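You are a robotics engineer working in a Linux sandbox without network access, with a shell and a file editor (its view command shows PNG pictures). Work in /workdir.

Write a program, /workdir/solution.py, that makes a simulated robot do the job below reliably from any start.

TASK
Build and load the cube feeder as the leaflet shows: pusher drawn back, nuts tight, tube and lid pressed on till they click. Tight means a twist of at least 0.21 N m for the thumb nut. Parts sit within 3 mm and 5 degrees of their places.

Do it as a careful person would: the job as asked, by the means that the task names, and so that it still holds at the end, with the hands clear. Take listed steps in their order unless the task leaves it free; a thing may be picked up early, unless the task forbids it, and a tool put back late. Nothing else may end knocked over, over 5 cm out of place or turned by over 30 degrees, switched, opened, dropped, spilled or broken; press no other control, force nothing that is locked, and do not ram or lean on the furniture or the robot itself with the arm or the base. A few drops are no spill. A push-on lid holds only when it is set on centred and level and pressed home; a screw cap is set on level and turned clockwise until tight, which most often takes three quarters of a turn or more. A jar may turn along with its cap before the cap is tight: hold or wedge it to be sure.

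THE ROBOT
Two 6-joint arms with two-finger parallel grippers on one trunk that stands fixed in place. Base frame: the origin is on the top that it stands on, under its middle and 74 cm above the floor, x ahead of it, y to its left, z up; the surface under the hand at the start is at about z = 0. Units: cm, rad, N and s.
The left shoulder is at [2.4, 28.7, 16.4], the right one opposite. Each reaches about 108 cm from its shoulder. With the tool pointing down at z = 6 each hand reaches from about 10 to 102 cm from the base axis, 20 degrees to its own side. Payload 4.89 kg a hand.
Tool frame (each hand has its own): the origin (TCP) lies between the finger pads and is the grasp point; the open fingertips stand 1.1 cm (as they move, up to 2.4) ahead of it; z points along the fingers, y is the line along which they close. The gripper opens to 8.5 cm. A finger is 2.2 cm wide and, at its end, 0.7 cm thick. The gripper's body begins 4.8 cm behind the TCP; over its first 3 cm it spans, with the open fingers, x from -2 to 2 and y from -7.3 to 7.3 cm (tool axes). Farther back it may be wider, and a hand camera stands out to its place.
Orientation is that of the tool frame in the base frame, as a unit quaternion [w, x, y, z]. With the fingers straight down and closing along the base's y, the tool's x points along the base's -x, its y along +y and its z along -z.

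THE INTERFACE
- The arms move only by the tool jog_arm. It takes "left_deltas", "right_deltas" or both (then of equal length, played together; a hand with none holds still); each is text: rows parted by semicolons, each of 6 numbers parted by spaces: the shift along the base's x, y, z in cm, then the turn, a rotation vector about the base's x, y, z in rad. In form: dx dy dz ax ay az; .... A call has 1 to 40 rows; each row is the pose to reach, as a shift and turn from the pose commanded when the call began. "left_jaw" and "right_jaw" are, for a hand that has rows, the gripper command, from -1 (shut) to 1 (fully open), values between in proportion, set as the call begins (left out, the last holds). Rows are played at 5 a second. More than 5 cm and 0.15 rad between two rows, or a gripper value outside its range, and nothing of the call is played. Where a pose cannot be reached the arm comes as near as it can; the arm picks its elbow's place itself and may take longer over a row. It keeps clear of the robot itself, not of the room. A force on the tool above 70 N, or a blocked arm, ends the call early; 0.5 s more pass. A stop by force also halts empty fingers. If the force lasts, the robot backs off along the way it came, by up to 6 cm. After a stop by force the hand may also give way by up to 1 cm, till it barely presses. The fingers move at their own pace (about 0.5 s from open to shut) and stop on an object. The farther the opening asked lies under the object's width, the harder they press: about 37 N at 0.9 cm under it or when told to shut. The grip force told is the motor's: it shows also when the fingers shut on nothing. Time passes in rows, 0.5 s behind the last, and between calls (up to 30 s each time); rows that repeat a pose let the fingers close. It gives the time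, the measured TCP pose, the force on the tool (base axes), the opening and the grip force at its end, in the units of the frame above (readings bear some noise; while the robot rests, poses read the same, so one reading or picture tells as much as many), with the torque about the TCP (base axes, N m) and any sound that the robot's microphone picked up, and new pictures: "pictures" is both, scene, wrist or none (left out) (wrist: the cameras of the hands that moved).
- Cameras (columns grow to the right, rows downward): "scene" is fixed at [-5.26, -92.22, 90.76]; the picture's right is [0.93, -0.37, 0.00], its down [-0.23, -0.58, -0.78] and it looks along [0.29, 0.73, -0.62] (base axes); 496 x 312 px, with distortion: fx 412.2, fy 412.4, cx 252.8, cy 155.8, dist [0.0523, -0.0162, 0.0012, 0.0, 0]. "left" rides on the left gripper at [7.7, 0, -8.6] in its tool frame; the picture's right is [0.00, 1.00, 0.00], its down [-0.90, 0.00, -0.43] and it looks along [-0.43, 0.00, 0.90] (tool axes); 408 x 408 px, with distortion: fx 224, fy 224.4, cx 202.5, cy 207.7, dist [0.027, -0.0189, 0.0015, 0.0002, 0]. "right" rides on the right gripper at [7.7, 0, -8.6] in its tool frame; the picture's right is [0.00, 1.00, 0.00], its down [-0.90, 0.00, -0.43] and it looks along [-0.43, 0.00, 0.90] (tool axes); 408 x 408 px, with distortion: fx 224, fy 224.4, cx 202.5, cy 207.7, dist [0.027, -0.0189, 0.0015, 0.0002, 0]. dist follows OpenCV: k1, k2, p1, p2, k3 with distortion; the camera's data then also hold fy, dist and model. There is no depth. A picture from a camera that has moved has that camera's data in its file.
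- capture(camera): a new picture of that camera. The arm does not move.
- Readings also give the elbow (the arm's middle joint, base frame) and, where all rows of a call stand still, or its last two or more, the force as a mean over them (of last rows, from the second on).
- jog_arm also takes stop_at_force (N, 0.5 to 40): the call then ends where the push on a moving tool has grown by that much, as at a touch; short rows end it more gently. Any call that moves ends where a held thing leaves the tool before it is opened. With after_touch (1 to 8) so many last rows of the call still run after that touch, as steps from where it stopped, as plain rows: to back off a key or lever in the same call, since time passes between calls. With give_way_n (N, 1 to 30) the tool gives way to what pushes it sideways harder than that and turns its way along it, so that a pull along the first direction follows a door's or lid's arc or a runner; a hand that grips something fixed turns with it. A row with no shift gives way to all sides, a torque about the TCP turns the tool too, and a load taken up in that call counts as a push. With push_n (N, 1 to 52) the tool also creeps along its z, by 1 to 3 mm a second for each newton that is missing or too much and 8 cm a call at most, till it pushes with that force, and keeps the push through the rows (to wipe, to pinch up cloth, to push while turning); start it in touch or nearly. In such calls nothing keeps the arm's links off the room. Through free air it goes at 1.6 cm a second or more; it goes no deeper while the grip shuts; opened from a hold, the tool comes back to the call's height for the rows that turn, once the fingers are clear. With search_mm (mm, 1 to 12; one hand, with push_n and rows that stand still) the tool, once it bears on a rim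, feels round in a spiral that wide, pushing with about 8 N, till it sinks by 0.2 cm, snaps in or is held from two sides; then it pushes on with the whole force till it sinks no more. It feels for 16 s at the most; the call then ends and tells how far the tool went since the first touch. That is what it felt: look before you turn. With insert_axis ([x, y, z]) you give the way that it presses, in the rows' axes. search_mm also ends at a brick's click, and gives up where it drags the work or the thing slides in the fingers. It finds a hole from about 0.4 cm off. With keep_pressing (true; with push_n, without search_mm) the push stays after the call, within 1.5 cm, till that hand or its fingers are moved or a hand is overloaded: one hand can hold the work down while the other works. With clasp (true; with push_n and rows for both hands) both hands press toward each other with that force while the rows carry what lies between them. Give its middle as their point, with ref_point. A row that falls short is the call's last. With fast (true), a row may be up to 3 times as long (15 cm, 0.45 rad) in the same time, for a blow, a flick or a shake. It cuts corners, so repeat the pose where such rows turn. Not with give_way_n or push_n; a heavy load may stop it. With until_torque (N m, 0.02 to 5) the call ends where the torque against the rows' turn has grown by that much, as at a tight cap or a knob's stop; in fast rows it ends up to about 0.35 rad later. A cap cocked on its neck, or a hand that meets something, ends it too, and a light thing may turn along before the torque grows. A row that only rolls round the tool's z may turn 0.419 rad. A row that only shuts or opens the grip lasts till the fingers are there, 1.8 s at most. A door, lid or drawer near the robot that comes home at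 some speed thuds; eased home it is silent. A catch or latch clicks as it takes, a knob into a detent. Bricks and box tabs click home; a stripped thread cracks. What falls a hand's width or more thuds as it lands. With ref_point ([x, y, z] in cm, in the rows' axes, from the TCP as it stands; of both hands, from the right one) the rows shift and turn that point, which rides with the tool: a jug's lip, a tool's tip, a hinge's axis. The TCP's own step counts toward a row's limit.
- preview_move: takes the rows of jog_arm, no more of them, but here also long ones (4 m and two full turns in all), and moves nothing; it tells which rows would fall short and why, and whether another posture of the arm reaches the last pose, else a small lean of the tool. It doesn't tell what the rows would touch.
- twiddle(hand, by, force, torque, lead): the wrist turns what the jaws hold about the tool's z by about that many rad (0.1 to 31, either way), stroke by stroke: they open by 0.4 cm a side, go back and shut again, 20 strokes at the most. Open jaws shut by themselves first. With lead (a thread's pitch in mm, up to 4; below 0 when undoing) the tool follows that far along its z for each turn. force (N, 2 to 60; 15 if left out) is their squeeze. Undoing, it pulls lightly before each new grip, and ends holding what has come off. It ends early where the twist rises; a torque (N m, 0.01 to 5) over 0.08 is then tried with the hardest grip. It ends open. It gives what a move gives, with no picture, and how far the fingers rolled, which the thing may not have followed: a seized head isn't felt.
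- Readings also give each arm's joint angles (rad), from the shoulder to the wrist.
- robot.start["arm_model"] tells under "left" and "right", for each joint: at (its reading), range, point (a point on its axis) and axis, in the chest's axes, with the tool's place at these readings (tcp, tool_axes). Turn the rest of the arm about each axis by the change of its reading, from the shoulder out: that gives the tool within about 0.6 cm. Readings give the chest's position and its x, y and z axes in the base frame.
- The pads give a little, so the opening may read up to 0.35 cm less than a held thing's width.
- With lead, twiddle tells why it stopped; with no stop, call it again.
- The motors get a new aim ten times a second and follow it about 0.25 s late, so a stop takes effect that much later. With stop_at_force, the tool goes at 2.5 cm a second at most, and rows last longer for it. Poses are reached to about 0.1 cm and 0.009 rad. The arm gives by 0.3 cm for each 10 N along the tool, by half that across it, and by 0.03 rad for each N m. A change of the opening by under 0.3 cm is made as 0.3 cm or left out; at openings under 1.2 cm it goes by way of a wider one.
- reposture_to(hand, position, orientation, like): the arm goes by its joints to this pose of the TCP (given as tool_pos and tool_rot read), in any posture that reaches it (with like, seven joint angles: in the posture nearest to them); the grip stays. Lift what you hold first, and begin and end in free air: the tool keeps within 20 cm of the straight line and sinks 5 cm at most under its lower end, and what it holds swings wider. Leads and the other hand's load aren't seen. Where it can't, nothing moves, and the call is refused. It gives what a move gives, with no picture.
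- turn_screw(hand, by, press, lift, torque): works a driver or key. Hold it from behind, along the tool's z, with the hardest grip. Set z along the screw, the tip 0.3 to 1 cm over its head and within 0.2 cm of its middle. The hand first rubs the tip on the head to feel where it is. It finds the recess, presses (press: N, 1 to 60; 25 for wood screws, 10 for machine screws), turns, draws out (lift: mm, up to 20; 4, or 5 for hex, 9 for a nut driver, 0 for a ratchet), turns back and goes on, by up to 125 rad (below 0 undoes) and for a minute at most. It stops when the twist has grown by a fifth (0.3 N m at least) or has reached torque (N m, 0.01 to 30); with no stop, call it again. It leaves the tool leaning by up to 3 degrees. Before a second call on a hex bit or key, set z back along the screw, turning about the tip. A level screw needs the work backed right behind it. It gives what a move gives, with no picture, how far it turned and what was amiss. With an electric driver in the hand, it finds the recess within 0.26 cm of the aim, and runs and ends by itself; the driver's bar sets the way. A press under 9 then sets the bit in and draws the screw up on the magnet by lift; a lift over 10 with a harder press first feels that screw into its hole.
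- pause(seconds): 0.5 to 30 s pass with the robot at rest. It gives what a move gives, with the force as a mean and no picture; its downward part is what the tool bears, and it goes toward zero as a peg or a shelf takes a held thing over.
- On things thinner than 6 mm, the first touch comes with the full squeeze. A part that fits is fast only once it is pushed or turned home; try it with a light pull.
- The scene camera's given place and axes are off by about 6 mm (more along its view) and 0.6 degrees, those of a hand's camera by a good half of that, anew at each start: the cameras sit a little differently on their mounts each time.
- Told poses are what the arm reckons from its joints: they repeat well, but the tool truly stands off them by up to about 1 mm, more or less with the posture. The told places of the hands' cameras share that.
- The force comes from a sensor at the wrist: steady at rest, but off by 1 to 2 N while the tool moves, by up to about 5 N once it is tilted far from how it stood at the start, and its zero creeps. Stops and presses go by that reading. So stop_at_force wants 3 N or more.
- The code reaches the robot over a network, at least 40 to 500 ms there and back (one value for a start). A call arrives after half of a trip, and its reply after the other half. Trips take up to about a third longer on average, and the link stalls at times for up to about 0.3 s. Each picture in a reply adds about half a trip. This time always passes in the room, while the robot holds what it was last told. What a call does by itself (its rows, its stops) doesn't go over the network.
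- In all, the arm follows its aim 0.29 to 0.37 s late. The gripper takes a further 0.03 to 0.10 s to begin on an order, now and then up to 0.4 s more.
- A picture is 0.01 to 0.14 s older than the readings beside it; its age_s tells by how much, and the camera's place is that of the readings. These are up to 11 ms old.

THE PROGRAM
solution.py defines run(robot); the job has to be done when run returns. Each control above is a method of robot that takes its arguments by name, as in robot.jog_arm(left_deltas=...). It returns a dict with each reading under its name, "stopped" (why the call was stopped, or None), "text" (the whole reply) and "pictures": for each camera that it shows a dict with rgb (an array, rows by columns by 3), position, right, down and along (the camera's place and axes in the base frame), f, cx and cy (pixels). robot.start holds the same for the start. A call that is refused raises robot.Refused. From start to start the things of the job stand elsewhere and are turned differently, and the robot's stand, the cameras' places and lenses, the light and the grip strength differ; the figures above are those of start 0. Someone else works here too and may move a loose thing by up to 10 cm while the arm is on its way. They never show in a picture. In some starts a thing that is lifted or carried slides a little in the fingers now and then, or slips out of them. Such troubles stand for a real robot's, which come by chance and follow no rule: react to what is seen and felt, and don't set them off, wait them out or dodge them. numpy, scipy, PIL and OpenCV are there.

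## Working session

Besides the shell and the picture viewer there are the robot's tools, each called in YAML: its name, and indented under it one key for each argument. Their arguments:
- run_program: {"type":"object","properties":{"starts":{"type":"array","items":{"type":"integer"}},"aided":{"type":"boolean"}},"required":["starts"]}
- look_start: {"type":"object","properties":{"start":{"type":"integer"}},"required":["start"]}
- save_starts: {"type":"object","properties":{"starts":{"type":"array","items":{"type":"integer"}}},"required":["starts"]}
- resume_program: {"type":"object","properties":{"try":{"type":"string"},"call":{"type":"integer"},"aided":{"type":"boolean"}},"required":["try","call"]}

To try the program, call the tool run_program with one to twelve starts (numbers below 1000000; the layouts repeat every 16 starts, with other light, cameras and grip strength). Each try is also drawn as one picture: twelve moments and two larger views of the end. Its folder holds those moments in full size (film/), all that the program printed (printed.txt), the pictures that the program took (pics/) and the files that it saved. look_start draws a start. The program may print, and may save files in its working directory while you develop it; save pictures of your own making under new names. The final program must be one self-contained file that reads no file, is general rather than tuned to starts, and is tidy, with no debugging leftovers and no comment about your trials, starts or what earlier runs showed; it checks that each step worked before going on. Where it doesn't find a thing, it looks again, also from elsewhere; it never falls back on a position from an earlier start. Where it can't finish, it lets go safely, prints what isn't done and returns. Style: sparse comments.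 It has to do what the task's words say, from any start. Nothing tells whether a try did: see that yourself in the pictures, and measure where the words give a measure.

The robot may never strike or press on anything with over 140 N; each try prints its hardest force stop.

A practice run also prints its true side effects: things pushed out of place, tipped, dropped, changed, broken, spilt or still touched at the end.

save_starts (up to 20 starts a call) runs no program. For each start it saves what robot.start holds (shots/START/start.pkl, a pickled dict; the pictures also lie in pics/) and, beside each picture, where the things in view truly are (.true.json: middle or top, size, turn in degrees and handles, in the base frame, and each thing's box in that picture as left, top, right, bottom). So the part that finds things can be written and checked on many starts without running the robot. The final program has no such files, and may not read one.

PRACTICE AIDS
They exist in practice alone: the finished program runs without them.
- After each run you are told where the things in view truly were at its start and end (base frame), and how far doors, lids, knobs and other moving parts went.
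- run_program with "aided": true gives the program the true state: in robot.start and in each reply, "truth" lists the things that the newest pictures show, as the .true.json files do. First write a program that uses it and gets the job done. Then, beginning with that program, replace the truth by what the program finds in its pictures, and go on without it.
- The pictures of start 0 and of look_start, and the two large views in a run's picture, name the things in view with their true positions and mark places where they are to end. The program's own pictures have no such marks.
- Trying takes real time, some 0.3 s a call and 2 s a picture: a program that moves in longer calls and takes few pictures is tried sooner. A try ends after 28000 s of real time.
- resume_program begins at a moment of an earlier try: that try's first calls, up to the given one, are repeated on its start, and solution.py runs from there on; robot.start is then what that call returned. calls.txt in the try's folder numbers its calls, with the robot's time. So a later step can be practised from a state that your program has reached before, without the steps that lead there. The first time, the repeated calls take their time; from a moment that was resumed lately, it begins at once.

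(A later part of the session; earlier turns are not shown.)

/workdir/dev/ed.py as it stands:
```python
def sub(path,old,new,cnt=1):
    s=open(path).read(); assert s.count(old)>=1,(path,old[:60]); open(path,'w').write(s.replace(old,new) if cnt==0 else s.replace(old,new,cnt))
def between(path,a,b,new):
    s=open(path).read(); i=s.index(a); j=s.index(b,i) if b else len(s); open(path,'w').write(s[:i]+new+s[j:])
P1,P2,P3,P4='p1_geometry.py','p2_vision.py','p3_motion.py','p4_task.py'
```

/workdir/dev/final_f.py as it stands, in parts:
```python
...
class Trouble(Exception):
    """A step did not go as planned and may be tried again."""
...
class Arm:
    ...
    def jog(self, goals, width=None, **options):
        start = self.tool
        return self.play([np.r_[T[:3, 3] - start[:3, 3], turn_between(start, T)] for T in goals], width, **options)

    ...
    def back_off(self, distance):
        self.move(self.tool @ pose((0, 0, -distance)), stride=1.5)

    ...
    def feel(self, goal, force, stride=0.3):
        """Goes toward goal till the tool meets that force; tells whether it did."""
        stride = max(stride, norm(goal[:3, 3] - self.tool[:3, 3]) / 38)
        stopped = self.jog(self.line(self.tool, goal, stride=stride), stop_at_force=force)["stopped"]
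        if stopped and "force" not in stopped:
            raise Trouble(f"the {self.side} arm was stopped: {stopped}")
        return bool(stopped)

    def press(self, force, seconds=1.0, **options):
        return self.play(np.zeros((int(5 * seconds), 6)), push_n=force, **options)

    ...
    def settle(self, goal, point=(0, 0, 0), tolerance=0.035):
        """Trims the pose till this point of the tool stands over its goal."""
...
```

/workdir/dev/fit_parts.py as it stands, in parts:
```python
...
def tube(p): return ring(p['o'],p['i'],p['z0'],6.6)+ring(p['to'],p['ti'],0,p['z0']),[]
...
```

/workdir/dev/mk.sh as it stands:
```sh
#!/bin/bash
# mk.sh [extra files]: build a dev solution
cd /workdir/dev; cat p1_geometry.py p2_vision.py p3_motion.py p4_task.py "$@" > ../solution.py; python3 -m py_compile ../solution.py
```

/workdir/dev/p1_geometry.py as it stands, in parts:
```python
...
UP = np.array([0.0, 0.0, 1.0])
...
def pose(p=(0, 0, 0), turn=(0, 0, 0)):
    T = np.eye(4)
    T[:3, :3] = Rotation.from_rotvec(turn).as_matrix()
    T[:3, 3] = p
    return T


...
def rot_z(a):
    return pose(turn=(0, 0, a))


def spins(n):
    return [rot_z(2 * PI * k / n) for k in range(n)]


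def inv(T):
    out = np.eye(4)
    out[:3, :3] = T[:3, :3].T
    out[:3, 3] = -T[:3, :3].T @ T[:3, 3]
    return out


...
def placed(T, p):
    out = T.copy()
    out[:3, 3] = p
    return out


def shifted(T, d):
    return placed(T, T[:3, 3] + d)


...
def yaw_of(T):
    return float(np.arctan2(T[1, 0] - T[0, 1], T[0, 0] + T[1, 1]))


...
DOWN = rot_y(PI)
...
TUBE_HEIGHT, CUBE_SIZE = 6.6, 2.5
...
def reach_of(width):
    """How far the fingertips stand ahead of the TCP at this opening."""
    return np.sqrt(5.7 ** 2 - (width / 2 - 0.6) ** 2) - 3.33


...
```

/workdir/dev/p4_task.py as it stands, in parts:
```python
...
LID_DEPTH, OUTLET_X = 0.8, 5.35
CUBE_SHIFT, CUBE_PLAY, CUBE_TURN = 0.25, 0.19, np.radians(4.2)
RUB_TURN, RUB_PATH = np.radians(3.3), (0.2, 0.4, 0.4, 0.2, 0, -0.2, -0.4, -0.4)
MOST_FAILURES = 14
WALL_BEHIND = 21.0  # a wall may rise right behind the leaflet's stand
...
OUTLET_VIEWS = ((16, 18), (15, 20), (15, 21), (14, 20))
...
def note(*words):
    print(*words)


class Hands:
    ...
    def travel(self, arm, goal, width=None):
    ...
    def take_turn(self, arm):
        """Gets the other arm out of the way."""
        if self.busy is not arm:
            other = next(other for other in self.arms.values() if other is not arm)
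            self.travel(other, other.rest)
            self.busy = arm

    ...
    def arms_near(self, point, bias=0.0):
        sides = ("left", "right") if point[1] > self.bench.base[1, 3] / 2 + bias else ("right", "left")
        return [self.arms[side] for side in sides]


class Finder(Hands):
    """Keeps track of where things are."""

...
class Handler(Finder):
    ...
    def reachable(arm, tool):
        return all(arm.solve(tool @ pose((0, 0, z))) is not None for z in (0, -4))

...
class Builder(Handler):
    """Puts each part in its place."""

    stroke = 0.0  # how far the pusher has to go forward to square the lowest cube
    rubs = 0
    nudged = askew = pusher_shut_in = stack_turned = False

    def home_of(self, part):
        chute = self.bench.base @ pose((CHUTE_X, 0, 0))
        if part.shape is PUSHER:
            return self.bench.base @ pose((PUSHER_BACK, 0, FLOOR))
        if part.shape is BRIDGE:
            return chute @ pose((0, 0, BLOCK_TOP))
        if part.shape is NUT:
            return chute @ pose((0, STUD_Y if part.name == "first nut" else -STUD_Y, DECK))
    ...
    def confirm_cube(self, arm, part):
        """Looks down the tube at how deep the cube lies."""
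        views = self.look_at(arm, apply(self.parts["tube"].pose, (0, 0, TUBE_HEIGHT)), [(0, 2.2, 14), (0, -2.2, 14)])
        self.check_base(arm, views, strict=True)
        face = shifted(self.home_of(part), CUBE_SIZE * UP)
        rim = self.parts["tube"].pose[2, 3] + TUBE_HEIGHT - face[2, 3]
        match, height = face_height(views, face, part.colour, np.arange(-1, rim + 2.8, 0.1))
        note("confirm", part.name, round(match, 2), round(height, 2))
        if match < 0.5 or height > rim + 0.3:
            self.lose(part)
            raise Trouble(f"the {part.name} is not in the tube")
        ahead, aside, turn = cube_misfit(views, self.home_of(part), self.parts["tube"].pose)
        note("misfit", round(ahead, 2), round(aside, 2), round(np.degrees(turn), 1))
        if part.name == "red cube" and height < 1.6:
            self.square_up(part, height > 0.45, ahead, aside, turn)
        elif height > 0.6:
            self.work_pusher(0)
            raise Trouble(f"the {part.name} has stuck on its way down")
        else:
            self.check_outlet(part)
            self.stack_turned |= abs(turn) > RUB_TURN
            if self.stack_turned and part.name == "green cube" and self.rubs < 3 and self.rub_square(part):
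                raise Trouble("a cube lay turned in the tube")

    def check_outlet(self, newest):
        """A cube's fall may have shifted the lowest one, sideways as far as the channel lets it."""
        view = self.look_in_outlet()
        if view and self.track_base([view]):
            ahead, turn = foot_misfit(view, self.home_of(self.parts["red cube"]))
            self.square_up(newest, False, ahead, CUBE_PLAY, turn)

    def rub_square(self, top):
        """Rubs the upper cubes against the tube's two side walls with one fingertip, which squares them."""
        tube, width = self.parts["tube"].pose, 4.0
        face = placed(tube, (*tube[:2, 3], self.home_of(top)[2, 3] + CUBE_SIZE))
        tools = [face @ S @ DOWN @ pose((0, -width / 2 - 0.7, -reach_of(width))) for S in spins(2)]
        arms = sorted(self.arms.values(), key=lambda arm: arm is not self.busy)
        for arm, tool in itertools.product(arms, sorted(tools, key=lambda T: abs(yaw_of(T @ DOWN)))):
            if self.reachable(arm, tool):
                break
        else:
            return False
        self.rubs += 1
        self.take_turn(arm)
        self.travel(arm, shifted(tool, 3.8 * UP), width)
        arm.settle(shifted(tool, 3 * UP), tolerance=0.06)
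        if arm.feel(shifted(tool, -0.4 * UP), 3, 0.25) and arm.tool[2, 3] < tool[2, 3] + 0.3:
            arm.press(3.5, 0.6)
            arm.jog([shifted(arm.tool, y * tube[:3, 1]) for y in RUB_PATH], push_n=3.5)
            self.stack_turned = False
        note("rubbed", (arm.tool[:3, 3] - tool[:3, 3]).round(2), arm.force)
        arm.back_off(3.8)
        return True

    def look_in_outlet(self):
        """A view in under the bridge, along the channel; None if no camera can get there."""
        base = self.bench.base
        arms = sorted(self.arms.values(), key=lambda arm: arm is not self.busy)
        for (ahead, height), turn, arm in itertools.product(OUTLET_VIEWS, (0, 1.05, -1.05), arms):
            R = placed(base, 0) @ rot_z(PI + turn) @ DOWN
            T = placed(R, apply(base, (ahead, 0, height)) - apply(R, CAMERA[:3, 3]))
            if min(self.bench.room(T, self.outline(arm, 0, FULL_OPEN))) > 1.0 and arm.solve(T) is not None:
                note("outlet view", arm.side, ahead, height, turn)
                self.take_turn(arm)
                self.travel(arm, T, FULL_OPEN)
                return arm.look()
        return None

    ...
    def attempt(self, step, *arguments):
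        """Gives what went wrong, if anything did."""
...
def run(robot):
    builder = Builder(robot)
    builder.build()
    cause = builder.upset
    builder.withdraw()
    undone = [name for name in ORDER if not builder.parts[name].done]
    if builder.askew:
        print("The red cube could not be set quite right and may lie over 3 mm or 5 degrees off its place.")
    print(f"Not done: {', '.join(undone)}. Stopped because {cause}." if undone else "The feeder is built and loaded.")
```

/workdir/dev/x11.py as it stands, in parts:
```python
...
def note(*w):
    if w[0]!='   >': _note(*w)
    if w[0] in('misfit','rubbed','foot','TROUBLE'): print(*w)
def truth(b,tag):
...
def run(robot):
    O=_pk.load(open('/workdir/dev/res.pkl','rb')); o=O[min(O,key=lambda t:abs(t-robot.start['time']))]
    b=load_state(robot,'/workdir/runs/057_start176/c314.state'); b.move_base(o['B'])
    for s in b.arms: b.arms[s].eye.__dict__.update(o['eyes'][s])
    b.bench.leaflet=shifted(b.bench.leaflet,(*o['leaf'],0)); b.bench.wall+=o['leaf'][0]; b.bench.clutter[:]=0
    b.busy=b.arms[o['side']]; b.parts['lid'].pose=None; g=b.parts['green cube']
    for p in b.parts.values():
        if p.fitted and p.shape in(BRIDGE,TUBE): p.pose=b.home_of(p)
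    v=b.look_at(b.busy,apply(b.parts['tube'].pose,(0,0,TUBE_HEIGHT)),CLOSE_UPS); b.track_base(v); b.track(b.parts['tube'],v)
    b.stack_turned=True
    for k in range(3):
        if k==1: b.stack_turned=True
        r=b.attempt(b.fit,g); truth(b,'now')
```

resume_program:
  try: "058_start182"
  call: 346
  aided: true

```text
start 182: the program ran to its end; ended at 740 s after 44 calls; force stops 0; side effects: none; picture: runs/063_start182/film.png
truly, at the start (base frame, cm): feeder base middle [32.9, 1.0, 3.8], turned 5.0 degrees; pusher middle [33.7, 28.5, 3.3], turned 94.0 degrees; bridge plate middle [23.9, 23.3, 2.1], turned 99.0 degrees; test cube middle [28.9, -28.3, 2.5], turned -95.0 degrees; test cube middle [44.7, -20.8, 2.5], turned -63.0 degrees; test cube middle [27.8, -22.2, 2.5], turned -162.0 degrees; thumb nut middle [34.6, 11.1, 2.0], turned -107.0 degrees; thumb nut middle [18.3, 4.0, 1.4], turned -103.0 degrees; cube tube middle [29.5, -10.4, 4.5], turned -91.0 degrees; tube lid middle [21.2, -12.2, 2.5], turned -19.0 degrees; blue plug middle [49.2, 37.7, 0.7], turned -15.0 degrees; blue plug middle [45.8, 37.7, 0.7], turned -176.0 degrees; green plug middle [42.2, 37.7, 0.7], turned -5.0 degrees; feeder leaflet middle [58.0, 0.0, 13.3], turned -90.0 degrees; green plug middle [38.8, 37.7, 0.7], turned -64.0 degrees; blue lead middle [47.5, 49.5, 0.2]
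truly, at the end (base frame, cm): feeder base middle [32.9, 1.1, 3.8], turned 5.0 degrees; pusher middle [29.1, 0.8, 4.7], turned 6.0 degrees; bridge plate middle [34.0, 1.2, 5.8], turned 5.0 degrees; test cube middle [34.2, 1.3, 3.5], turned -83.0 degrees; test cube middle [34.0, 1.2, 6.0], turned -82.0 degrees; test cube middle [33.9, 1.1, 8.4], turned -175.0 degrees; thumb nut middle [33.7, 5.2, 6.4], turned 112.0 degrees; thumb nut middle [34.4, -2.8, 6.4], turned -104.0 degrees; cube tube middle [34.0, 1.2, 9.0], turned -85.0 degrees; tube lid middle [21.2, -12.2, 2.5], turned -19.0 degrees; feeder kit board middle [32.2, -1.6, 0.6], turned -90.0 degrees; feeder leaflet middle [58.0, 0.0, 13.3], turned -90.0 degrees; green plug middle [38.8, 37.7, 0.7], turned -64.0 degrees; green plug middle [42.2, 37.7, 0.7], turned -5.0 degrees; green lead middle [40.5, 49.4, 0.2]; white plug middle [35.2, 37.7, 0.7], turned -5.0 degrees
misfit -0.17 0.12 -0.3
foot 0.13 2.0 30.0
rubbed [-0.01 -0.37 -0.  ] [-0.4  1.9  4.4]
Setback: a cube lay turned in the tube.
TROUBLE Trouble('a cube lay turned in the tube')
now [32.9, 1.1] [('tube', 3, [-0.1, 0.0], 0), ('cube', 1, [0.1, 0.1], 2), ('cube', 2, [-0.1, 0.0], 4), ('cube', 3, [-0.2, -0.1], 0)]
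misfit -0.19 -0.08 -0.2
foot 0.08 1.3 31.0
rubbed [ 0.06 -0.33 -0.01] [0.8 2.  4.1]
Setback: a cube lay turned in the tube.
TROUBLE Trouble('a cube lay turned in the tube')
now [32.9, 1.1] [('tube', 3, [-0.1, 0.0], 0), ('cube', 1, [0.1, 0.1], 2), ('cube', 2, [-0.1, 0.0], 3), ('cube', 3, [-0.2, -0.1], 0)]
misfit -0.17 -0.06 -0.2
foot 0.11 1.0 31.0
now [32.9, 1.1] [('tube', 3, [-0.1, 0.0], 0), ('cube', 1, [0.1, 0.1], 2), ('cube', 2, [-0.1, 0.0], 3), ('cube', 3, [-0.2, -0.1], 0)]
```

resume_program:
  try: "058_start184"
  call: 350
  aided: true

```text
start 184: the program ran to its end; ended at 944 s after 43 calls; force stops 0; side effects: none; picture: runs/064_start184/film.png
truly, at the start (base frame, cm): feeder base middle [33.5, 0.4, 3.8], turned -19.0 degrees; pusher middle [32.9, 32.8, 1.4], turned 161.0 degrees; bridge plate middle [45.8, 26.3, 2.1], turned 68.0 degrees; test cube middle [36.5, -26.7, 2.5], turned -135.0 degrees; test cube middle [34.0, -14.5, 2.5], turned -98.0 degrees; test cube middle [49.6, -26.7, 2.5], turned 72.0 degrees; thumb nut middle [23.1, 21.7, 1.3], turned -74.0 degrees; thumb nut middle [45.2, 16.5, 2.0], turned 75.0 degrees; cube tube middle [49.2, -8.2, 4.5], turned -175.0 degrees; tube lid middle [23.2, -21.8, 2.3], turned -59.0 degrees; feeder leaflet middle [63.3, 1.2, 13.3], turned -91.0 degrees; blue plug middle [54.2, 37.7, 0.7], turned -15.0 degrees; blue plug middle [50.8, 37.7, 0.7], turned -176.0 degrees; green plug middle [47.2, 37.7, 0.7], turned -5.0 degrees; feeder kit board middle [37.0, 0.0, 0.6], turned -90.0 degrees; green plug middle [43.8, 37.7, 0.7], turned -64.0 degrees
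truly, at the end (base frame, cm): feeder base middle [33.4, 0.5, 3.8], turned -18.0 degrees; pusher middle [29.7, 1.8, 4.7], turned -18.0 degrees; bridge plate middle [34.5, 0.1, 5.8], turned 162.0 degrees; test cube middle [34.5, 0.1, 3.5], turned 162.0 degrees; test cube middle [34.4, 0.2, 5.9], turned -107.0 degrees; test cube middle [34.4, 0.0, 8.4], turned 71.0 degrees; thumb nut middle [33.3, -3.7, 6.4], turned -127.0 degrees; thumb nut middle [35.8, 3.9, 6.4], turned 23.0 degrees; cube tube middle [34.5, 0.1, 9.0], turned 162.0 degrees; tube lid middle [23.1, -21.7, 2.3], turned -59.0 degrees; feeder kit board middle [37.0, 0.0, 0.6], turned -90.0 degrees; feeder leaflet middle [63.3, 1.2, 13.3], turned -91.0 degrees; white plug middle [40.2, 37.7, 0.7], turned -4.0 degrees; white plug middle [36.8, 37.7, 0.7], turned -167.0 degrees; green plug middle [43.8, 37.7, 0.7], turned -64.0 degrees; white lead middle [38.5, 49.5, 0.2]
misfit -0.07 -0.04 -6.1
foot -0.02 0.1 30.0
rubbed [-0.08 -0.33 -0.01] [0.2 2.7 4.5]
Setback: a cube lay turned in the tube.
TROUBLE Trouble('a cube lay turned in the tube')
now [33.4, 0.5] [('tube', 3, [-0.0, -0.0], 0), ('cube', 1, [-0.0, -0.0], -1), ('cube', 2, [-0.2, 0.0], 0), ('cube', 3, [-0.1, -0.1], -4)]
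misfit -0.12 -0.1 -5.0
foot -0.03 -1.8 27.0
rubbed [-0.09 -0.36 -0.01] [0.  2.3 4.9]
Setback: a cube lay turned in the tube.
TROUBLE Trouble('a cube lay turned in the tube')
now [33.4, 0.5] [('tube', 3, [-0.0, -0.0], 0), ('cube', 1, [-0.0, -0.0], 0), ('cube', 2, [-0.2, 0.0], 1), ('cube', 3, [-0.1, -0.2], -1)]
misfit -0.11 -0.18 -0.9
foot -0.04 0.8 28.0
now [33.4, 0.5] [('tube', 3, [-0.0, -0.0], 0), ('cube', 1, [-0.0, -0.0], 0), ('cube', 2, [-0.2, 0.0], 1), ('cube', 3, [-0.1, -0.2], -1)]
```

resume_program:
  try: "061_start219"
  call: 340
  aided: true

```text
start 219: the program ran to its end; ended at 794 s after 42 calls; force stops 0; side effects: none; picture: runs/065_start219/film.png
truly, at the start (base frame, cm): feeder base middle [24.2, -2.1, 3.7], turned -170.0 degrees; pusher middle [35.0, 10.0, 3.7], turned 139.0 degrees; bridge plate middle [33.3, 22.9, 2.1], turned 159.0 degrees; test cube middle [40.4, -36.2, 1.3], turned -26.0 degrees; test cube middle [37.7, -16.5, 2.5], turned -175.0 degrees; test cube middle [24.1, -29.8, 2.5], turned 170.0 degrees; thumb nut middle [41.6, 24.0, 1.0], turned 71.0 degrees; thumb nut middle [39.1, 1.8, 2.0], turned -179.0 degrees; cube tube middle [44.7, -4.9, 4.5], turned 82.0 degrees; tube lid middle [38.2, -27.8, 2.5], turned -95.0 degrees; feeder leaflet middle [58.2, -5.1, 13.3], turned -90.0 degrees; blue plug middle [49.2, 32.7, 0.7], turned -15.0 degrees; blue plug middle [45.8, 32.7, 0.7], turned -176.0 degrees; green plug middle [42.2, 32.7, 0.7], turned -5.0 degrees; green plug middle [38.8, 32.7, 0.7], turned -64.0 degrees; white plug middle [35.2, 32.7, 0.7], turned -5.0 degrees
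truly, at the end (base frame, cm): feeder base middle [24.2, -2.0, 3.7], turned -170.0 degrees; pusher middle [28.0, -1.4, 4.7], turned -171.0 degrees; bridge plate middle [23.0, -2.2, 5.7], turned -170.0 degrees; test cube middle [23.1, -2.1, 3.3], turned -80.0 degrees; test cube middle [22.8, -2.1, 5.8], turned -170.0 degrees; test cube middle [22.8, -2.1, 8.3], turned -169.0 degrees; thumb nut middle [22.3, 1.7, 6.3], turned 23.0 degrees; thumb nut middle [23.6, -6.2, 6.3], turned 143.0 degrees; cube tube middle [22.9, -2.2, 8.9], turned 101.0 degrees; tube lid middle [38.2, -27.8, 2.5], turned -95.0 degrees; feeder kit board middle [32.0, -5.0, 0.6], turned -90.0 degrees; green lead middle [40.5, 44.4, 0.2]; white lead middle [33.5, 44.4, 0.2]; blue lead middle [47.5, 44.5, 0.2]; green plug middle [38.8, 32.7, 0.7], turned -64.0 degrees; green plug middle [42.2, 32.7, 0.7], turned -5.0 degrees
misfit 0.07 0.01 3.6
foot -0.07 1.5 35.0
rubbed [-0.1   0.34 -0.2 ] [ 0.6 -1.5  2.3]
Setback: a cube lay turned in the tube.
TROUBLE Trouble('a cube lay turned in the tube')
now [24.2, -2.0] [('tube', 3, [0.1, -0.0], 1), ('cube', 1, [-0.1, -0.1], 0), ('cube', 2, [0.1, -0.1], 0), ('cube', 3, [0.2, -0.1], 2)]
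misfit 0.1 -0.09 2.1
foot -0.06 2.0 34.0
rubbed [-0.1   0.36 -0.18] [ 0.9 -1.9  3.1]
Setback: a cube lay turned in the tube.
TROUBLE Trouble('a cube lay turned in the tube')
now [24.2, -2.0] [('tube', 3, [0.1, -0.0], 1), ('cube', 1, [-0.1, -0.1], 0), ('cube', 2, [0.2, -0.1], 0), ('cube', 3, [0.2, -0.1], 1)]
misfit 0.12 -0.11 1.6
foot -0.08 1.7 34.0
now [24.2, -2.0] [('tube', 3, [0.1, -0.0], 1), ('cube', 1, [-0.1, -0.1], 0), ('cube', 2, [0.2, -0.1], 0), ('cube', 3, [0.2, -0.1], 1)]
```

```bash
cd /workdir/dev; python3 - <<'EOF'
from ed import *
sub(P4,'''            self.stack_turned |= abs(turn) > RUB_TURN
            if self.stack_turned and part.name == "green cube" and self.rubs < 3 and self.rub_square(part):
                raise Trouble("a cube lay turned in the tube")
''','''            if part.name == "yellow cube":
                self.turn_below = turn
                return
            twist = -turn if abs(turn) > TOP_TURN else -self.turn_below if abs(self.turn_below) > CUBE_TURN else 0
            if twist and self.rubs < 4 and self.rub_square(part, twist):
                raise Trouble("a cube lay turned in the tube")
''')
sub(P4,'def rub_square(self, top):','def rub_square(self, top, twist):')
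sub(P4,'''            arm.jog([shifted(arm.tool, y * tube[:3, 1]) for y in RUB_PATH], push_n=3.5)
            self.stack_turned = False
''','''            arm.jog([face @ pose((0, y, 0), share * twist * UP) @ inv(face) @ arm.tool for y, share in RUB], push_n=3.5)
            self.turn_below = 0.0
''')
sub(P4,'RUB_TURN, RUB_PATH = np.radians(3.3), (0.2, 0.4, 0.4, 0.2, 0, -0.2, -0.4, -0.4)','TOP_TURN, RUB = np.radians(3.5), ((0, 0.4), (0, 0.8), (0, 0.8))')
sub(P4,'    rubs = 0\n    nudged = askew = pusher_shut_in = stack_turned = False\n','    rubs, turn_below = 0, 0.0\n    nudged = askew = pusher_shut_in = False\n')
sub('x11.py','''    b.stack_turned=True
    for k in range(3):
        if k==1: b.stack_turned=True
        r=b.attempt(b.fit,g); truth(b,'now')
''','''    if abs(robot.start['time']-666.8)<1: b.turn_below=np.radians(4.5)
    for k in range(4):
        r=b.attempt(b.fit,g); truth(b,'now')
        if not r: break
''')
EOF
./mk.sh dbg.py x11.py
```

```text
(no output)
```

resume_program:
  try: "058_start184"
  call: 350
  aided: true

```text
start 184: the program ran to its end; ended at 874 s after 12 calls; force stops 0; side effects: none; picture: runs/066_start184/film.png
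truly, at the start (base frame, cm): feeder base middle [33.5, 0.4, 3.8], turned -19.0 degrees; pusher middle [32.9, 32.8, 1.4], turned 161.0 degrees; bridge plate middle [45.8, 26.3, 2.1], turned 68.0 degrees; test cube middle [36.5, -26.7, 2.5], turned -135.0 degrees; test cube middle [34.0, -14.5, 2.5], turned -98.0 degrees; test cube middle [49.6, -26.7, 2.5], turned 72.0 degrees; thumb nut middle [23.1, 21.7, 1.3], turned -74.0 degrees; thumb nut middle [45.2, 16.5, 2.0], turned 75.0 degrees; cube tube middle [49.2, -8.2, 4.5], turned -175.0 degrees; tube lid middle [23.2, -21.8, 2.3], turned -59.0 degrees; feeder leaflet middle [63.3, 1.2, 13.3], turned -91.0 degrees; blue plug middle [54.2, 37.7, 0.7], turned -15.0 degrees; blue plug middle [50.8, 37.7, 0.7], turned -176.0 degrees; green plug middle [47.2, 37.7, 0.7], turned -5.0 degrees; feeder kit board middle [37.0, 0.0, 0.6], turned -90.0 degrees; green plug middle [43.8, 37.7, 0.7], turned -64.0 degrees
truly, at the end (base frame, cm): feeder base middle [33.4, 0.5, 3.8], turned -18.0 degrees; pusher middle [29.7, 1.8, 4.7], turned -18.0 degrees; bridge plate middle [34.5, 0.1, 5.8], turned 162.0 degrees; test cube middle [34.5, 0.1, 3.5], turned 161.0 degrees; test cube middle [34.4, 0.2, 6.0], turned -109.0 degrees; test cube middle [34.5, 0.1, 8.4], turned 67.0 degrees; thumb nut middle [33.3, -3.7, 6.4], turned -127.0 degrees; thumb nut middle [35.8, 3.9, 6.4], turned 23.0 degrees; cube tube middle [34.5, 0.1, 9.0], turned 162.0 degrees; tube lid middle [23.1, -21.7, 2.3], turned -59.0 degrees; feeder kit board middle [37.0, 0.0, 0.6], turned -90.0 degrees; feeder leaflet middle [63.3, 1.2, 13.3], turned -91.0 degrees; white plug middle [40.2, 37.7, 0.7], turned -4.0 degrees; white plug middle [36.8,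 37.7, 0.7], turned -167.0 degrees; green plug middle [43.8, 37.7, 0.7], turned -64.0 degrees; white lead middle [38.5, 49.5, 0.2]
misfit -0.06 -0.04 -3.4
foot -0.02 -0.2 31.0
now [33.4, 0.5] [('tube', 3, [-0.0, -0.0], 0), ('cube', 1, [-0.0, -0.0], -1), ('cube', 2, [-0.2, 0.0], -1), ('cube', 3, [-0.0, -0.0], -5)]
```

```bash
cd /workdir/dev; sed -i 's/TOP_TURN, RUB = np.radians(3.5)/TOP_TURN, RUB = np.radians(2.5)/' p4_task.py; ./mk.sh dbg.py x11.py
```

```text
(no output)
```

resume_program:
  try: "058_start184"
  call: 350
  aided: true

```text
start 184: the program ran to its end; ended at 907 s after 27 calls; force stops 0; side effects: none; picture: runs/067_start184/film.png
truly, at the start (base frame, cm): feeder base middle [33.5, 0.4, 3.8], turned -19.0 degrees; pusher middle [32.9, 32.8, 1.4], turned 161.0 degrees; bridge plate middle [45.8, 26.3, 2.1], turned 68.0 degrees; test cube middle [36.5, -26.7, 2.5], turned -135.0 degrees; test cube middle [34.0, -14.5, 2.5], turned -98.0 degrees; test cube middle [49.6, -26.7, 2.5], turned 72.0 degrees; thumb nut middle [23.1, 21.7, 1.3], turned -74.0 degrees; thumb nut middle [45.2, 16.5, 2.0], turned 75.0 degrees; cube tube middle [49.2, -8.2, 4.5], turned -175.0 degrees; tube lid middle [23.2, -21.8, 2.3], turned -59.0 degrees; feeder leaflet middle [63.3, 1.2, 13.3], turned -91.0 degrees; blue plug middle [54.2, 37.7, 0.7], turned -15.0 degrees; blue plug middle [50.8, 37.7, 0.7], turned -176.0 degrees; green plug middle [47.2, 37.7, 0.7], turned -5.0 degrees; feeder kit board middle [37.0, 0.0, 0.6], turned -90.0 degrees; green plug middle [43.8, 37.7, 0.7], turned -64.0 degrees
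truly, at the end (base frame, cm): feeder base middle [33.4, 0.5, 3.8], turned -18.0 degrees; pusher middle [29.7, 1.8, 4.7], turned -18.0 degrees; bridge plate middle [34.5, 0.1, 5.8], turned 162.0 degrees; test cube middle [34.5, 0.1, 3.5], turned 162.0 degrees; test cube middle [34.4, 0.2, 6.0], turned -108.0 degrees; test cube middle [34.4, 0.1, 8.4], turned 70.0 degrees; thumb nut middle [33.3, -3.7, 6.4], turned -127.0 degrees; thumb nut middle [35.8, 3.9, 6.4], turned 23.0 degrees; cube tube middle [34.5, 0.1, 9.0], turned 162.0 degrees; tube lid middle [23.1, -21.7, 2.3], turned -59.0 degrees; feeder kit board middle [37.0, 0.0, 0.6], turned -90.0 degrees; feeder leaflet middle [63.3, 1.2, 13.3], turned -91.0 degrees; white plug middle [40.2, 37.7, 0.7], turned -4.0 degrees; white plug middle [36.8, 37.7, 0.7], turned -167.0 degrees; green plug middle [43.8, 37.7, 0.7], turned -64.0 degrees; white lead middle [38.5, 49.5, 0.2]
misfit -0.07 -0.06 -4.0
foot -0.02 -0.0 30.0
rubbed [0.13 0.01 0.04] [-0.4  0.5  2.7]
Setback: a cube lay turned in the tube.
TROUBLE Trouble('a cube lay turned in the tube')
now [33.4, 0.5] [('tube', 3, [-0.0, -0.0], 0), ('cube', 1, [-0.0, -0.0], 0), ('cube', 2, [-0.2, 0.0], 0), ('cube', 3, [-0.1, -0.1], -2)]
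misfit -0.13 -0.06 -2.2
foot -0.06 -0.0 27.0
now [33.4, 0.5] [('tube', 3, [-0.0, -0.0], 0), ('cube', 1, [-0.0, -0.0], 0), ('cube', 2, [-0.2, 0.0], 0), ('cube', 3, [-0.1, -0.1], -2)]
```

resume_program:
  try: "061_start219"
  call: 340
  aided: true

```text
start 219: the program ran to its end; ended at 771 s after 27 calls; force stops 0; side effects: none; picture: runs/068_start219/film.png
truly, at the start (base frame, cm): feeder base middle [24.2, -2.1, 3.7], turned -170.0 degrees; pusher middle [35.0, 10.0, 3.7], turned 139.0 degrees; bridge plate middle [33.3, 22.9, 2.1], turned 159.0 degrees; test cube middle [40.4, -36.2, 1.3], turned -26.0 degrees; test cube middle [37.7, -16.5, 2.5], turned -175.0 degrees; test cube middle [24.1, -29.8, 2.5], turned 170.0 degrees; thumb nut middle [41.6, 24.0, 1.0], turned 71.0 degrees; thumb nut middle [39.1, 1.8, 2.0], turned -179.0 degrees; cube tube middle [44.7, -4.9, 4.5], turned 82.0 degrees; tube lid middle [38.2, -27.8, 2.5], turned -95.0 degrees; feeder leaflet middle [58.2, -5.1, 13.3], turned -90.0 degrees; blue plug middle [49.2, 32.7, 0.7], turned -15.0 degrees; blue plug middle [45.8, 32.7, 0.7], turned -176.0 degrees; green plug middle [42.2, 32.7, 0.7], turned -5.0 degrees; green plug middle [38.8, 32.7, 0.7], turned -64.0 degrees; white plug middle [35.2, 32.7, 0.7], turned -5.0 degrees
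truly, at the end (base frame, cm): feeder base middle [24.2, -2.0, 3.7], turned -170.0 degrees; pusher middle [28.0, -1.4, 4.7], turned -171.0 degrees; bridge plate middle [23.0, -2.2, 5.7], turned -170.0 degrees; test cube middle [23.1, -2.1, 3.3], turned -79.0 degrees; test cube middle [22.9, -2.2, 5.8], turned -170.0 degrees; test cube middle [22.9, -2.2, 8.3], turned -169.0 degrees; thumb nut middle [22.3, 1.7, 6.3], turned 23.0 degrees; thumb nut middle [23.6, -6.2, 6.3], turned 143.0 degrees; cube tube middle [22.9, -2.2, 8.9], turned 101.0 degrees; tube lid middle [38.2, -27.8, 2.5], turned -95.0 degrees; feeder kit board middle [32.0, -5.0, 0.6], turned -90.0 degrees; green lead middle [40.5, 44.4, 0.2]; white lead middle [33.5, 44.4, 0.2]; blue lead middle [47.5, 44.5, 0.2]; green plug middle [38.8, 32.7, 0.7], turned -64.0 degrees; green plug middle [42.2, 32.7, 0.7], turned -5.0 degrees
misfit 0.09 0.01 4.0
foot -0.08 -0.1 37.0
rubbed [-0.14 -0.   -0.17] [ 0.5 -0.2  2.7]
Setback: a cube lay turned in the tube.
TROUBLE Trouble('a cube lay turned in the tube')
now [24.2, -2.0] [('tube', 3, [0.1, -0.0], 1), ('cube', 1, [-0.1, -0.1], 1), ('cube', 2, [0.1, -0.0], 0), ('cube', 3, [0.1, -0.0], 1)]
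misfit 0.08 0.0 1.2
foot -0.08 2.2 36.0
now [24.2, -2.0] [('tube', 3, [0.1, -0.0], 1), ('cube', 1, [-0.1, -0.1], 1), ('cube', 2, [0.1, -0.0], 0), ('cube', 3, [0.1, -0.0], 1)]
```

resume_program:
  try: "058_start182"
  call: 346
  aided: true

```text
start 182: the program ran to its end; ended at 708 s after 27 calls; force stops 0; side effects: none; picture: runs/069_start182/film.png
truly, at the start (base frame, cm): feeder base middle [32.9, 1.0, 3.8], turned 5.0 degrees; pusher middle [33.7, 28.5, 3.3], turned 94.0 degrees; bridge plate middle [23.9, 23.3, 2.1], turned 99.0 degrees; test cube middle [28.9, -28.3, 2.5], turned -95.0 degrees; test cube middle [44.7, -20.8, 2.5], turned -63.0 degrees; test cube middle [27.8, -22.2, 2.5], turned -162.0 degrees; thumb nut middle [34.6, 11.1, 2.0], turned -107.0 degrees; thumb nut middle [18.3, 4.0, 1.4], turned -103.0 degrees; cube tube middle [29.5, -10.4, 4.5], turned -91.0 degrees; tube lid middle [21.2, -12.2, 2.5], turned -19.0 degrees; blue plug middle [49.2, 37.7, 0.7], turned -15.0 degrees; blue plug middle [45.8, 37.7, 0.7], turned -176.0 degrees; green plug middle [42.2, 37.7, 0.7], turned -5.0 degrees; feeder leaflet middle [58.0, 0.0, 13.3], turned -90.0 degrees; green plug middle [38.8, 37.7, 0.7], turned -64.0 degrees; blue lead middle [47.5, 49.5, 0.2]
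truly, at the end (base frame, cm): feeder base middle [32.9, 1.1, 3.8], turned 5.0 degrees; pusher middle [29.1, 0.8, 4.7], turned 6.0 degrees; bridge plate middle [34.0, 1.2, 5.8], turned 5.0 degrees; test cube middle [34.2, 1.3, 3.5], turned -83.0 degrees; test cube middle [34.0, 1.2, 6.0], turned -82.0 degrees; test cube middle [34.0, 1.3, 8.4], turned -177.0 degrees; thumb nut middle [33.7, 5.2, 6.4], turned 112.0 degrees; thumb nut middle [34.4, -2.8, 6.4], turned -104.0 degrees; cube tube middle [34.0, 1.2, 9.0], turned -85.0 degrees; tube lid middle [21.2, -12.2, 2.5], turned -19.0 degrees; feeder kit board middle [32.2, -1.6, 0.6], turned -90.0 degrees; feeder leaflet middle [58.0, 0.0, 13.3], turned -90.0 degrees; green plug middle [38.8, 37.7, 0.7], turned -64.0 degrees; green plug middle [42.2, 37.7, 0.7], turned -5.0 degrees; green lead middle [40.5, 49.4, 0.2]; white plug middle [35.2, 37.7, 0.7], turned -5.0 degrees
misfit -0.16 0.13 -0.6
foot 0.12 1.4 29.0
rubbed [-0.13  0.01  0.03] [ 1.2 -0.9  3. ]
Setback: a cube lay turned in the tube.
TROUBLE Trouble('a cube lay turned in the tube')
now [32.9, 1.1] [('tube', 3, [-0.1, 0.0], 0), ('cube', 1, [0.1, 0.1], 2), ('cube', 2, [-0.1, 0.0], 3), ('cube', 3, [-0.1, 0.1], -2)]
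misfit -0.14 0.11 -1.8
foot 0.13 1.5 30.0
now [32.9, 1.1] [('tube', 3, [-0.1, 0.0], 0), ('cube', 1, [0.1, 0.1], 2), ('cube', 2, [-0.1, 0.0], 3), ('cube', 3, [-0.1, 0.1], -2)]
```

```bash
cd /workdir/dev; python3 - <<'EOF'
from ed import *
between(P4,'''            if part.name == "yellow cube":
                self.turn_below = turn''','    def check_outlet','''            if part.name == "yellow cube":
                self.turn_below = turn
            else:
                self.square_stack(part, turn)

''')
between(P4,'    def rub_square(self, top, twist):','    def look_in_outlet','''    def square_stack(self, top, turn):
        """Turns the top cube back with one fingertip inside the tube; the cube below follows in part."""
        self.askew |= max(abs(turn), abs(self.turn_below)) > np.radians(5)
        if self.twists >= 3 or (abs(turn) < TOP_TURN and abs(self.turn_below) < CUBE_TURN):
            return
        twist = -0.9 * (turn if abs(turn) >= TOP_TURN else self.turn_below)
        tube, width = self.parts["tube"].pose, 4.0
        face = placed(tube, (*tube[:2, 3], self.home_of(top)[2, 3] + CUBE_SIZE))
        tools = [face @ S @ DOWN @ pose((0, -width / 2 - 0.7, -reach_of(width))) for S in spins(2)]
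        tools.sort(key=lambda T: abs(yaw_of(T @ DOWN)))
        for arm, tool in itertools.product(self.busy_first(), tools):
            if self.reachable(arm, tool):
                self.twists += 1
                self.take_turn(arm)
                self.travel(arm, shifted(tool, 3.8 * UP), width)
                arm.settle(shifted(tool, 3 * UP), tolerance=0.06)
                if arm.feel(shifted(tool, -0.4 * UP), 3, 0.25) and arm.tool[2, 3] < tool[2, 3] + 0.3:
                    arm.press(3.5, 0.6)
                    arm.jog([face @ rot_z(s * twist) @ inv(face) @ arm.tool for s in (0.5, 1, 1)], push_n=3.5)
                    self.turn_below = 0.0
                note("twisted", round(np.degrees(twist), 1), (arm.tool[:3, 3] - tool[:3, 3]).round(2), arm.force)
                arm.back_off(3.8)
                raise Trouble("a cube lay turned in the tube")

''')
sub(P4,'''        arms = sorted(self.arms.values(), key=lambda arm: arm is not self.busy)
        for (ahead, height), turn, arm in itertools.product(OUTLET_VIEWS, (0, 1.05, -1.05), arms):''','''        for (ahead, height), turn, arm in itertools.product(OUTLET_VIEWS, (0, 1.05, -1.05), self.busy_first()):''')
sub(P4,'''        return [self.arms[side] for side in sides]
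''','''        return [self.arms[side] for side in sides]

    def busy_first(self):
        return sorted(self.arms.values(), key=lambda arm: arm is not self.busy)
''')
between(P4,'TOP_TURN, RUB = ','MOST_FAILURES = 14','')
sub(P4,'CUBE_SHIFT, CUBE_PLAY, CUBE_TURN = 0.25, 0.19, np.radians(4.2)','CUBE_SHIFT, CUBE_PLAY, CUBE_TURN, TOP_TURN = 0.25, 0.19, np.radians(4.0), np.radians(2.5)')
sub(P4,'    rubs, turn_below = 0, 0.0\n','    twists, turn_below = 0, 0.0\n')
sub(P4,'print("The red cube could not be set quite right and may lie over 3 mm or 5 degrees off its place.")','print("A cube could not be set quite right and may lie over 3 mm or 5 degrees off its place.")')
EOF
sed -i "s/'rubbed'/'twisted'/" x11.py; ./mk.sh dbg.py x11.py; diff p4_f.py p4_task.py; diff p2_f.py p2_vision.py | tail -22
```

```text
8c8
< CUBE_SHIFT, CUBE_PLAY, CUBE_TURN = 0.25, 0.19, np.radians(4.2)
---
> CUBE_SHIFT, CUBE_PLAY, CUBE_TURN, TOP_TURN = 0.25, 0.19, np.radians(4.0), np.radians(2.5)
148a149,151
>     def busy_first(self):
>         return sorted(self.arms.values(), key=lambda arm: arm is not self.busy)
> 
564a568
>     twists, turn_below = 0, 0.0
850a855,856
>         ahead, aside, turn = cube_misfit(views, self.home_of(part), self.parts["tube"].pose)
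>         note("misfit", round(ahead, 2), round(aside, 2), round(np.degrees(turn), 1))
852c858
<             self.square_up(part, height > 0.45, *cube_misfit(views, self.home_of(part), self.bench.assembly(part)))
---
>             self.square_up(part, height > 0.45, ahead, aside, turn)
856,860c862,898
<         else:  # its fall may have shifted the lowest cube, sideways as far as the channel lets it
<             view = self.look_in_outlet()
<             if view and self.track_base([view]):
<                 ahead, turn = foot_misfit(view, self.home_of(self.parts["red cube"]))
<                 self.square_up(part, False, ahead, CUBE_PLAY, turn)
---
>         else:
>             self.check_outlet(part)
>             if part.name == "yellow cube":
>                 self.turn_below = turn
>             else:
>                 self.square_stack(part, turn)
> 
>     def check_outlet(self, newest):
>         """A cube's fall may have shifted the lowest one, sideways as far as the channel lets it."""
>         view = self.look_in_outlet()
>         if view and self.track_base([view]):
>             ahead, turn = foot_misfit(view, self.home_of(self.parts["red cube"]))
>             self.square_up(newest, False, ahead, CUBE_PLAY, turn)
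> 
>     def square_stack(self, top, turn):
>         """Turns the top cube back with one fingertip inside the tube; the cube below follows in part."""
>         self.askew |= max(abs(turn), abs(self.turn_below)) > np.radians(5)
>         if self.twists >= 3 or (abs(turn) < TOP_TURN and abs(self.turn_below) < CUBE_TURN):
>             return
>         twist = -0.9 * (turn if abs(turn) >= TOP_TURN else self.turn_below)
>         tube, width = self.parts["tube"].pose, 4.0
>         face = placed(tube, (*tube[:2, 3], self.home_of(top)[2, 3] + CUBE_SIZE))
>         tools = [face @ S @ DOWN @ pose((0, -width / 2 - 0.7, -reach_of(width))) for S in spins(2)]
>         tools.sort(key=lambda T: abs(yaw_of(T @ DOWN)))
>         for arm, tool in itertools.product(self.busy_first(), tools):
>             if self.reachable(arm, tool):
>                 self.twists += 1
>                 self.take_turn(arm)
>                 self.travel(arm, shifted(tool, 3.8 * UP), width)
>                 arm.settle(shifted(tool, 3 * UP), tolerance=0.06)
>                 if arm.feel(shifted(tool, -0.4 * UP), 3, 0.25) and arm.tool[2, 3] < tool[2, 3] + 0.3:
>                     arm.press(3.5, 0.6)
>                     arm.jog([face @ rot_z(s * twist) @ inv(face) @ arm.tool for s in (0.5, 1, 1)], push_n=3.5)
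>                     self.turn_below = 0.0
>                 note("twisted", round(np.degrees(twist), 1), (arm.tool[:3, 3] - tool[:3, 3]).round(2), arm.force)
>                 arm.back_off(3.8)
>                 raise Trouble("a cube lay turned in the tube")
865,866c903
<         arms = sorted(self.arms.values(), key=lambda arm: arm is not self.busy)
<         for (ahead, height), turn, arm in itertools.product(OUTLET_VIEWS, (0, 1.05, -1.05), arms):
---
>         for (ahead, height), turn, arm in itertools.product(OUTLET_VIEWS, (0, 1.05, -1.05), self.busy_first()):
1041c1078
<         print("The red cube could not be set quite right and may lie over 3 mm or 5 degrees off its place.")
---
>         print("A cube could not be set quite right and may lie over 3 mm or 5 degrees off its place.")
>     strip, slopes = np.array([[(x, y, CUBE_SIZE) for x in out] for y in along]), []
>     for view, S in itertools.product(views, spins(4)):
>         X = apply(T @ S, strip)
>         if TUBE.blocks(apply(inv(tube), X[:, 22]), apply(inv(tube), view.camera[:3, 3]), 0.03).any():
>             continue
>         uv = view.project(X.reshape(-1, 3)).reshape(len(along), -1, 2).astype(np.float32)
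>         logs = cv2.remap(np.log(view.image + 4), uv, None, cv2.INTER_LINEAR)
>         hue = logs - 0.8 * logs.mean(2, keepdims=True)
>         change = np.maximum.accumulate(np.linalg.norm(hue - hue[:, :6].mean(1, keepdims=True), axis=2), axis=1)
>         edge = np.array([np.interp(min(line[-1] / 2, 0.08), line, out) for line in change])
>         slopes += list((edge[10:] - edge[:10]) / (along[10:] - along[:10]))
>     return -trim_mean(slopes, 0.25) if slopes else 0.0
> 
> 
> def cube_misfit(views, T, tube):
452,455c469
<     spread = (0.02, 0.02, 0.02, 1e-3, 1e-3, 0.2)
<     fit = align(CUBE, T @ pose(dimple), views, (2.5, 2, 1.5, 1.2, 1.2), spread, blockers=blockers)
<     note("misfit", round(best, 2), dimple[:2].round(2), round(np.degrees(yaw_of(inv(T) @ fit)), 1))
<     return dimple[0], dimple[1], yaw_of(inv(T) @ fit)
---
>     return dimple[0], dimple[1], face_turn(views, T @ pose(dimple), tube)
```

resume_program:
  try: "058_start184"
  call: 350
  aided: true

```text
start 184: the program ran to its end; ended at 909 s after 28 calls; force stops 0; side effects: none; picture: runs/070_start184/film.png
truly, at the start (base frame, cm): feeder base middle [33.5, 0.4, 3.8], turned -19.0 degrees; pusher middle [32.9, 32.8, 1.4], turned 161.0 degrees; bridge plate middle [45.8, 26.3, 2.1], turned 68.0 degrees; test cube middle [36.5, -26.7, 2.5], turned -135.0 degrees; test cube middle [34.0, -14.5, 2.5], turned -98.0 degrees; test cube middle [49.6, -26.7, 2.5], turned 72.0 degrees; thumb nut middle [23.1, 21.7, 1.3], turned -74.0 degrees; thumb nut middle [45.2, 16.5, 2.0], turned 75.0 degrees; cube tube middle [49.2, -8.2, 4.5], turned -175.0 degrees; tube lid middle [23.2, -21.8, 2.3], turned -59.0 degrees; feeder leaflet middle [63.3, 1.2, 13.3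], turned -91.0 degrees; blue plug middle [54.2, 37.7, 0.7], turned -15.0 degrees; blue plug middle [50.8, 37.7, 0.7], turned -176.0 degrees; green plug middle [47.2, 37.7, 0.7], turned -5.0 degrees; feeder kit board middle [37.0, 0.0, 0.6], turned -90.0 degrees; green plug middle [43.8, 37.7, 0.7], turned -64.0 degrees
truly, at the end (base frame, cm): feeder base middle [33.4, 0.5, 3.8], turned -18.0 degrees; pusher middle [29.7, 1.8, 4.7], turned -18.0 degrees; bridge plate middle [34.5, 0.1, 5.8], turned 162.0 degrees; test cube middle [34.5, 0.1, 3.5], turned 162.0 degrees; test cube middle [34.4, 0.2, 6.0], turned -108.0 degrees; test cube middle [34.5, 0.1, 8.4], turned 70.0 degrees; thumb nut middle [33.3, -3.7, 6.4], turned -127.0 degrees; thumb nut middle [35.8, 3.9, 6.4], turned 23.0 degrees; cube tube middle [34.5, 0.1, 9.0], turned 162.0 degrees; tube lid middle [23.1, -21.7, 2.3], turned -59.0 degrees; feeder kit board middle [37.0, 0.0, 0.6], turned -90.0 degrees; feeder leaflet middle [63.3, 1.2, 13.3], turned -91.0 degrees; white plug middle [40.2, 37.7, 0.7], turned -4.0 degrees; white plug middle [36.8, 37.7, 0.7], turned -167.0 degrees; green plug middle [43.8, 37.7, 0.7], turned -64.0 degrees; white lead middle [38.5, 49.5, 0.2]
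misfit -0.07 -0.05 -3.5
foot -0.01 0.1 31.0
twisted 3.1 [ 0.13 -0.02  0.02] [-0.9 -0.3  3. ]
Setback: a cube lay turned in the tube.
TROUBLE Trouble('a cube lay turned in the tube')
now [33.4, 0.5] [('tube', 3, [-0.0, -0.0], 0), ('cube', 1, [-0.0, -0.0], 0), ('cube', 2, [-0.2, 0.0], 0), ('cube', 3, [-0.0, -0.0], -2)]
misfit -0.09 -0.05 -1.3
foot -0.02 0.3 31.0
now [33.4, 0.5] [('tube', 3, [-0.0, -0.0], 0), ('cube', 1, [-0.0, -0.0], 0), ('cube', 2, [-0.2, 0.0], 0), ('cube', 3, [-0.0, -0.0], -2)]
```

```bash
cd /workdir/dev; python3 final.py; cp ../solution.py final_g.py; wc -l ../solution.py; python3 -m pyflakes ../solution.py 2>&1 | head; awk 'length>120' ../solution.py | wc -l; grep -n "note(\|open(\|pickle\|truth" ../solution.py; diff final_f.py final_g.py | grep -c '^[<>]'
```

```text
2358 lines; long: []
once: [] [] []
2358 ../solution.py
python3.13: No module named pyflakes
0
79
```

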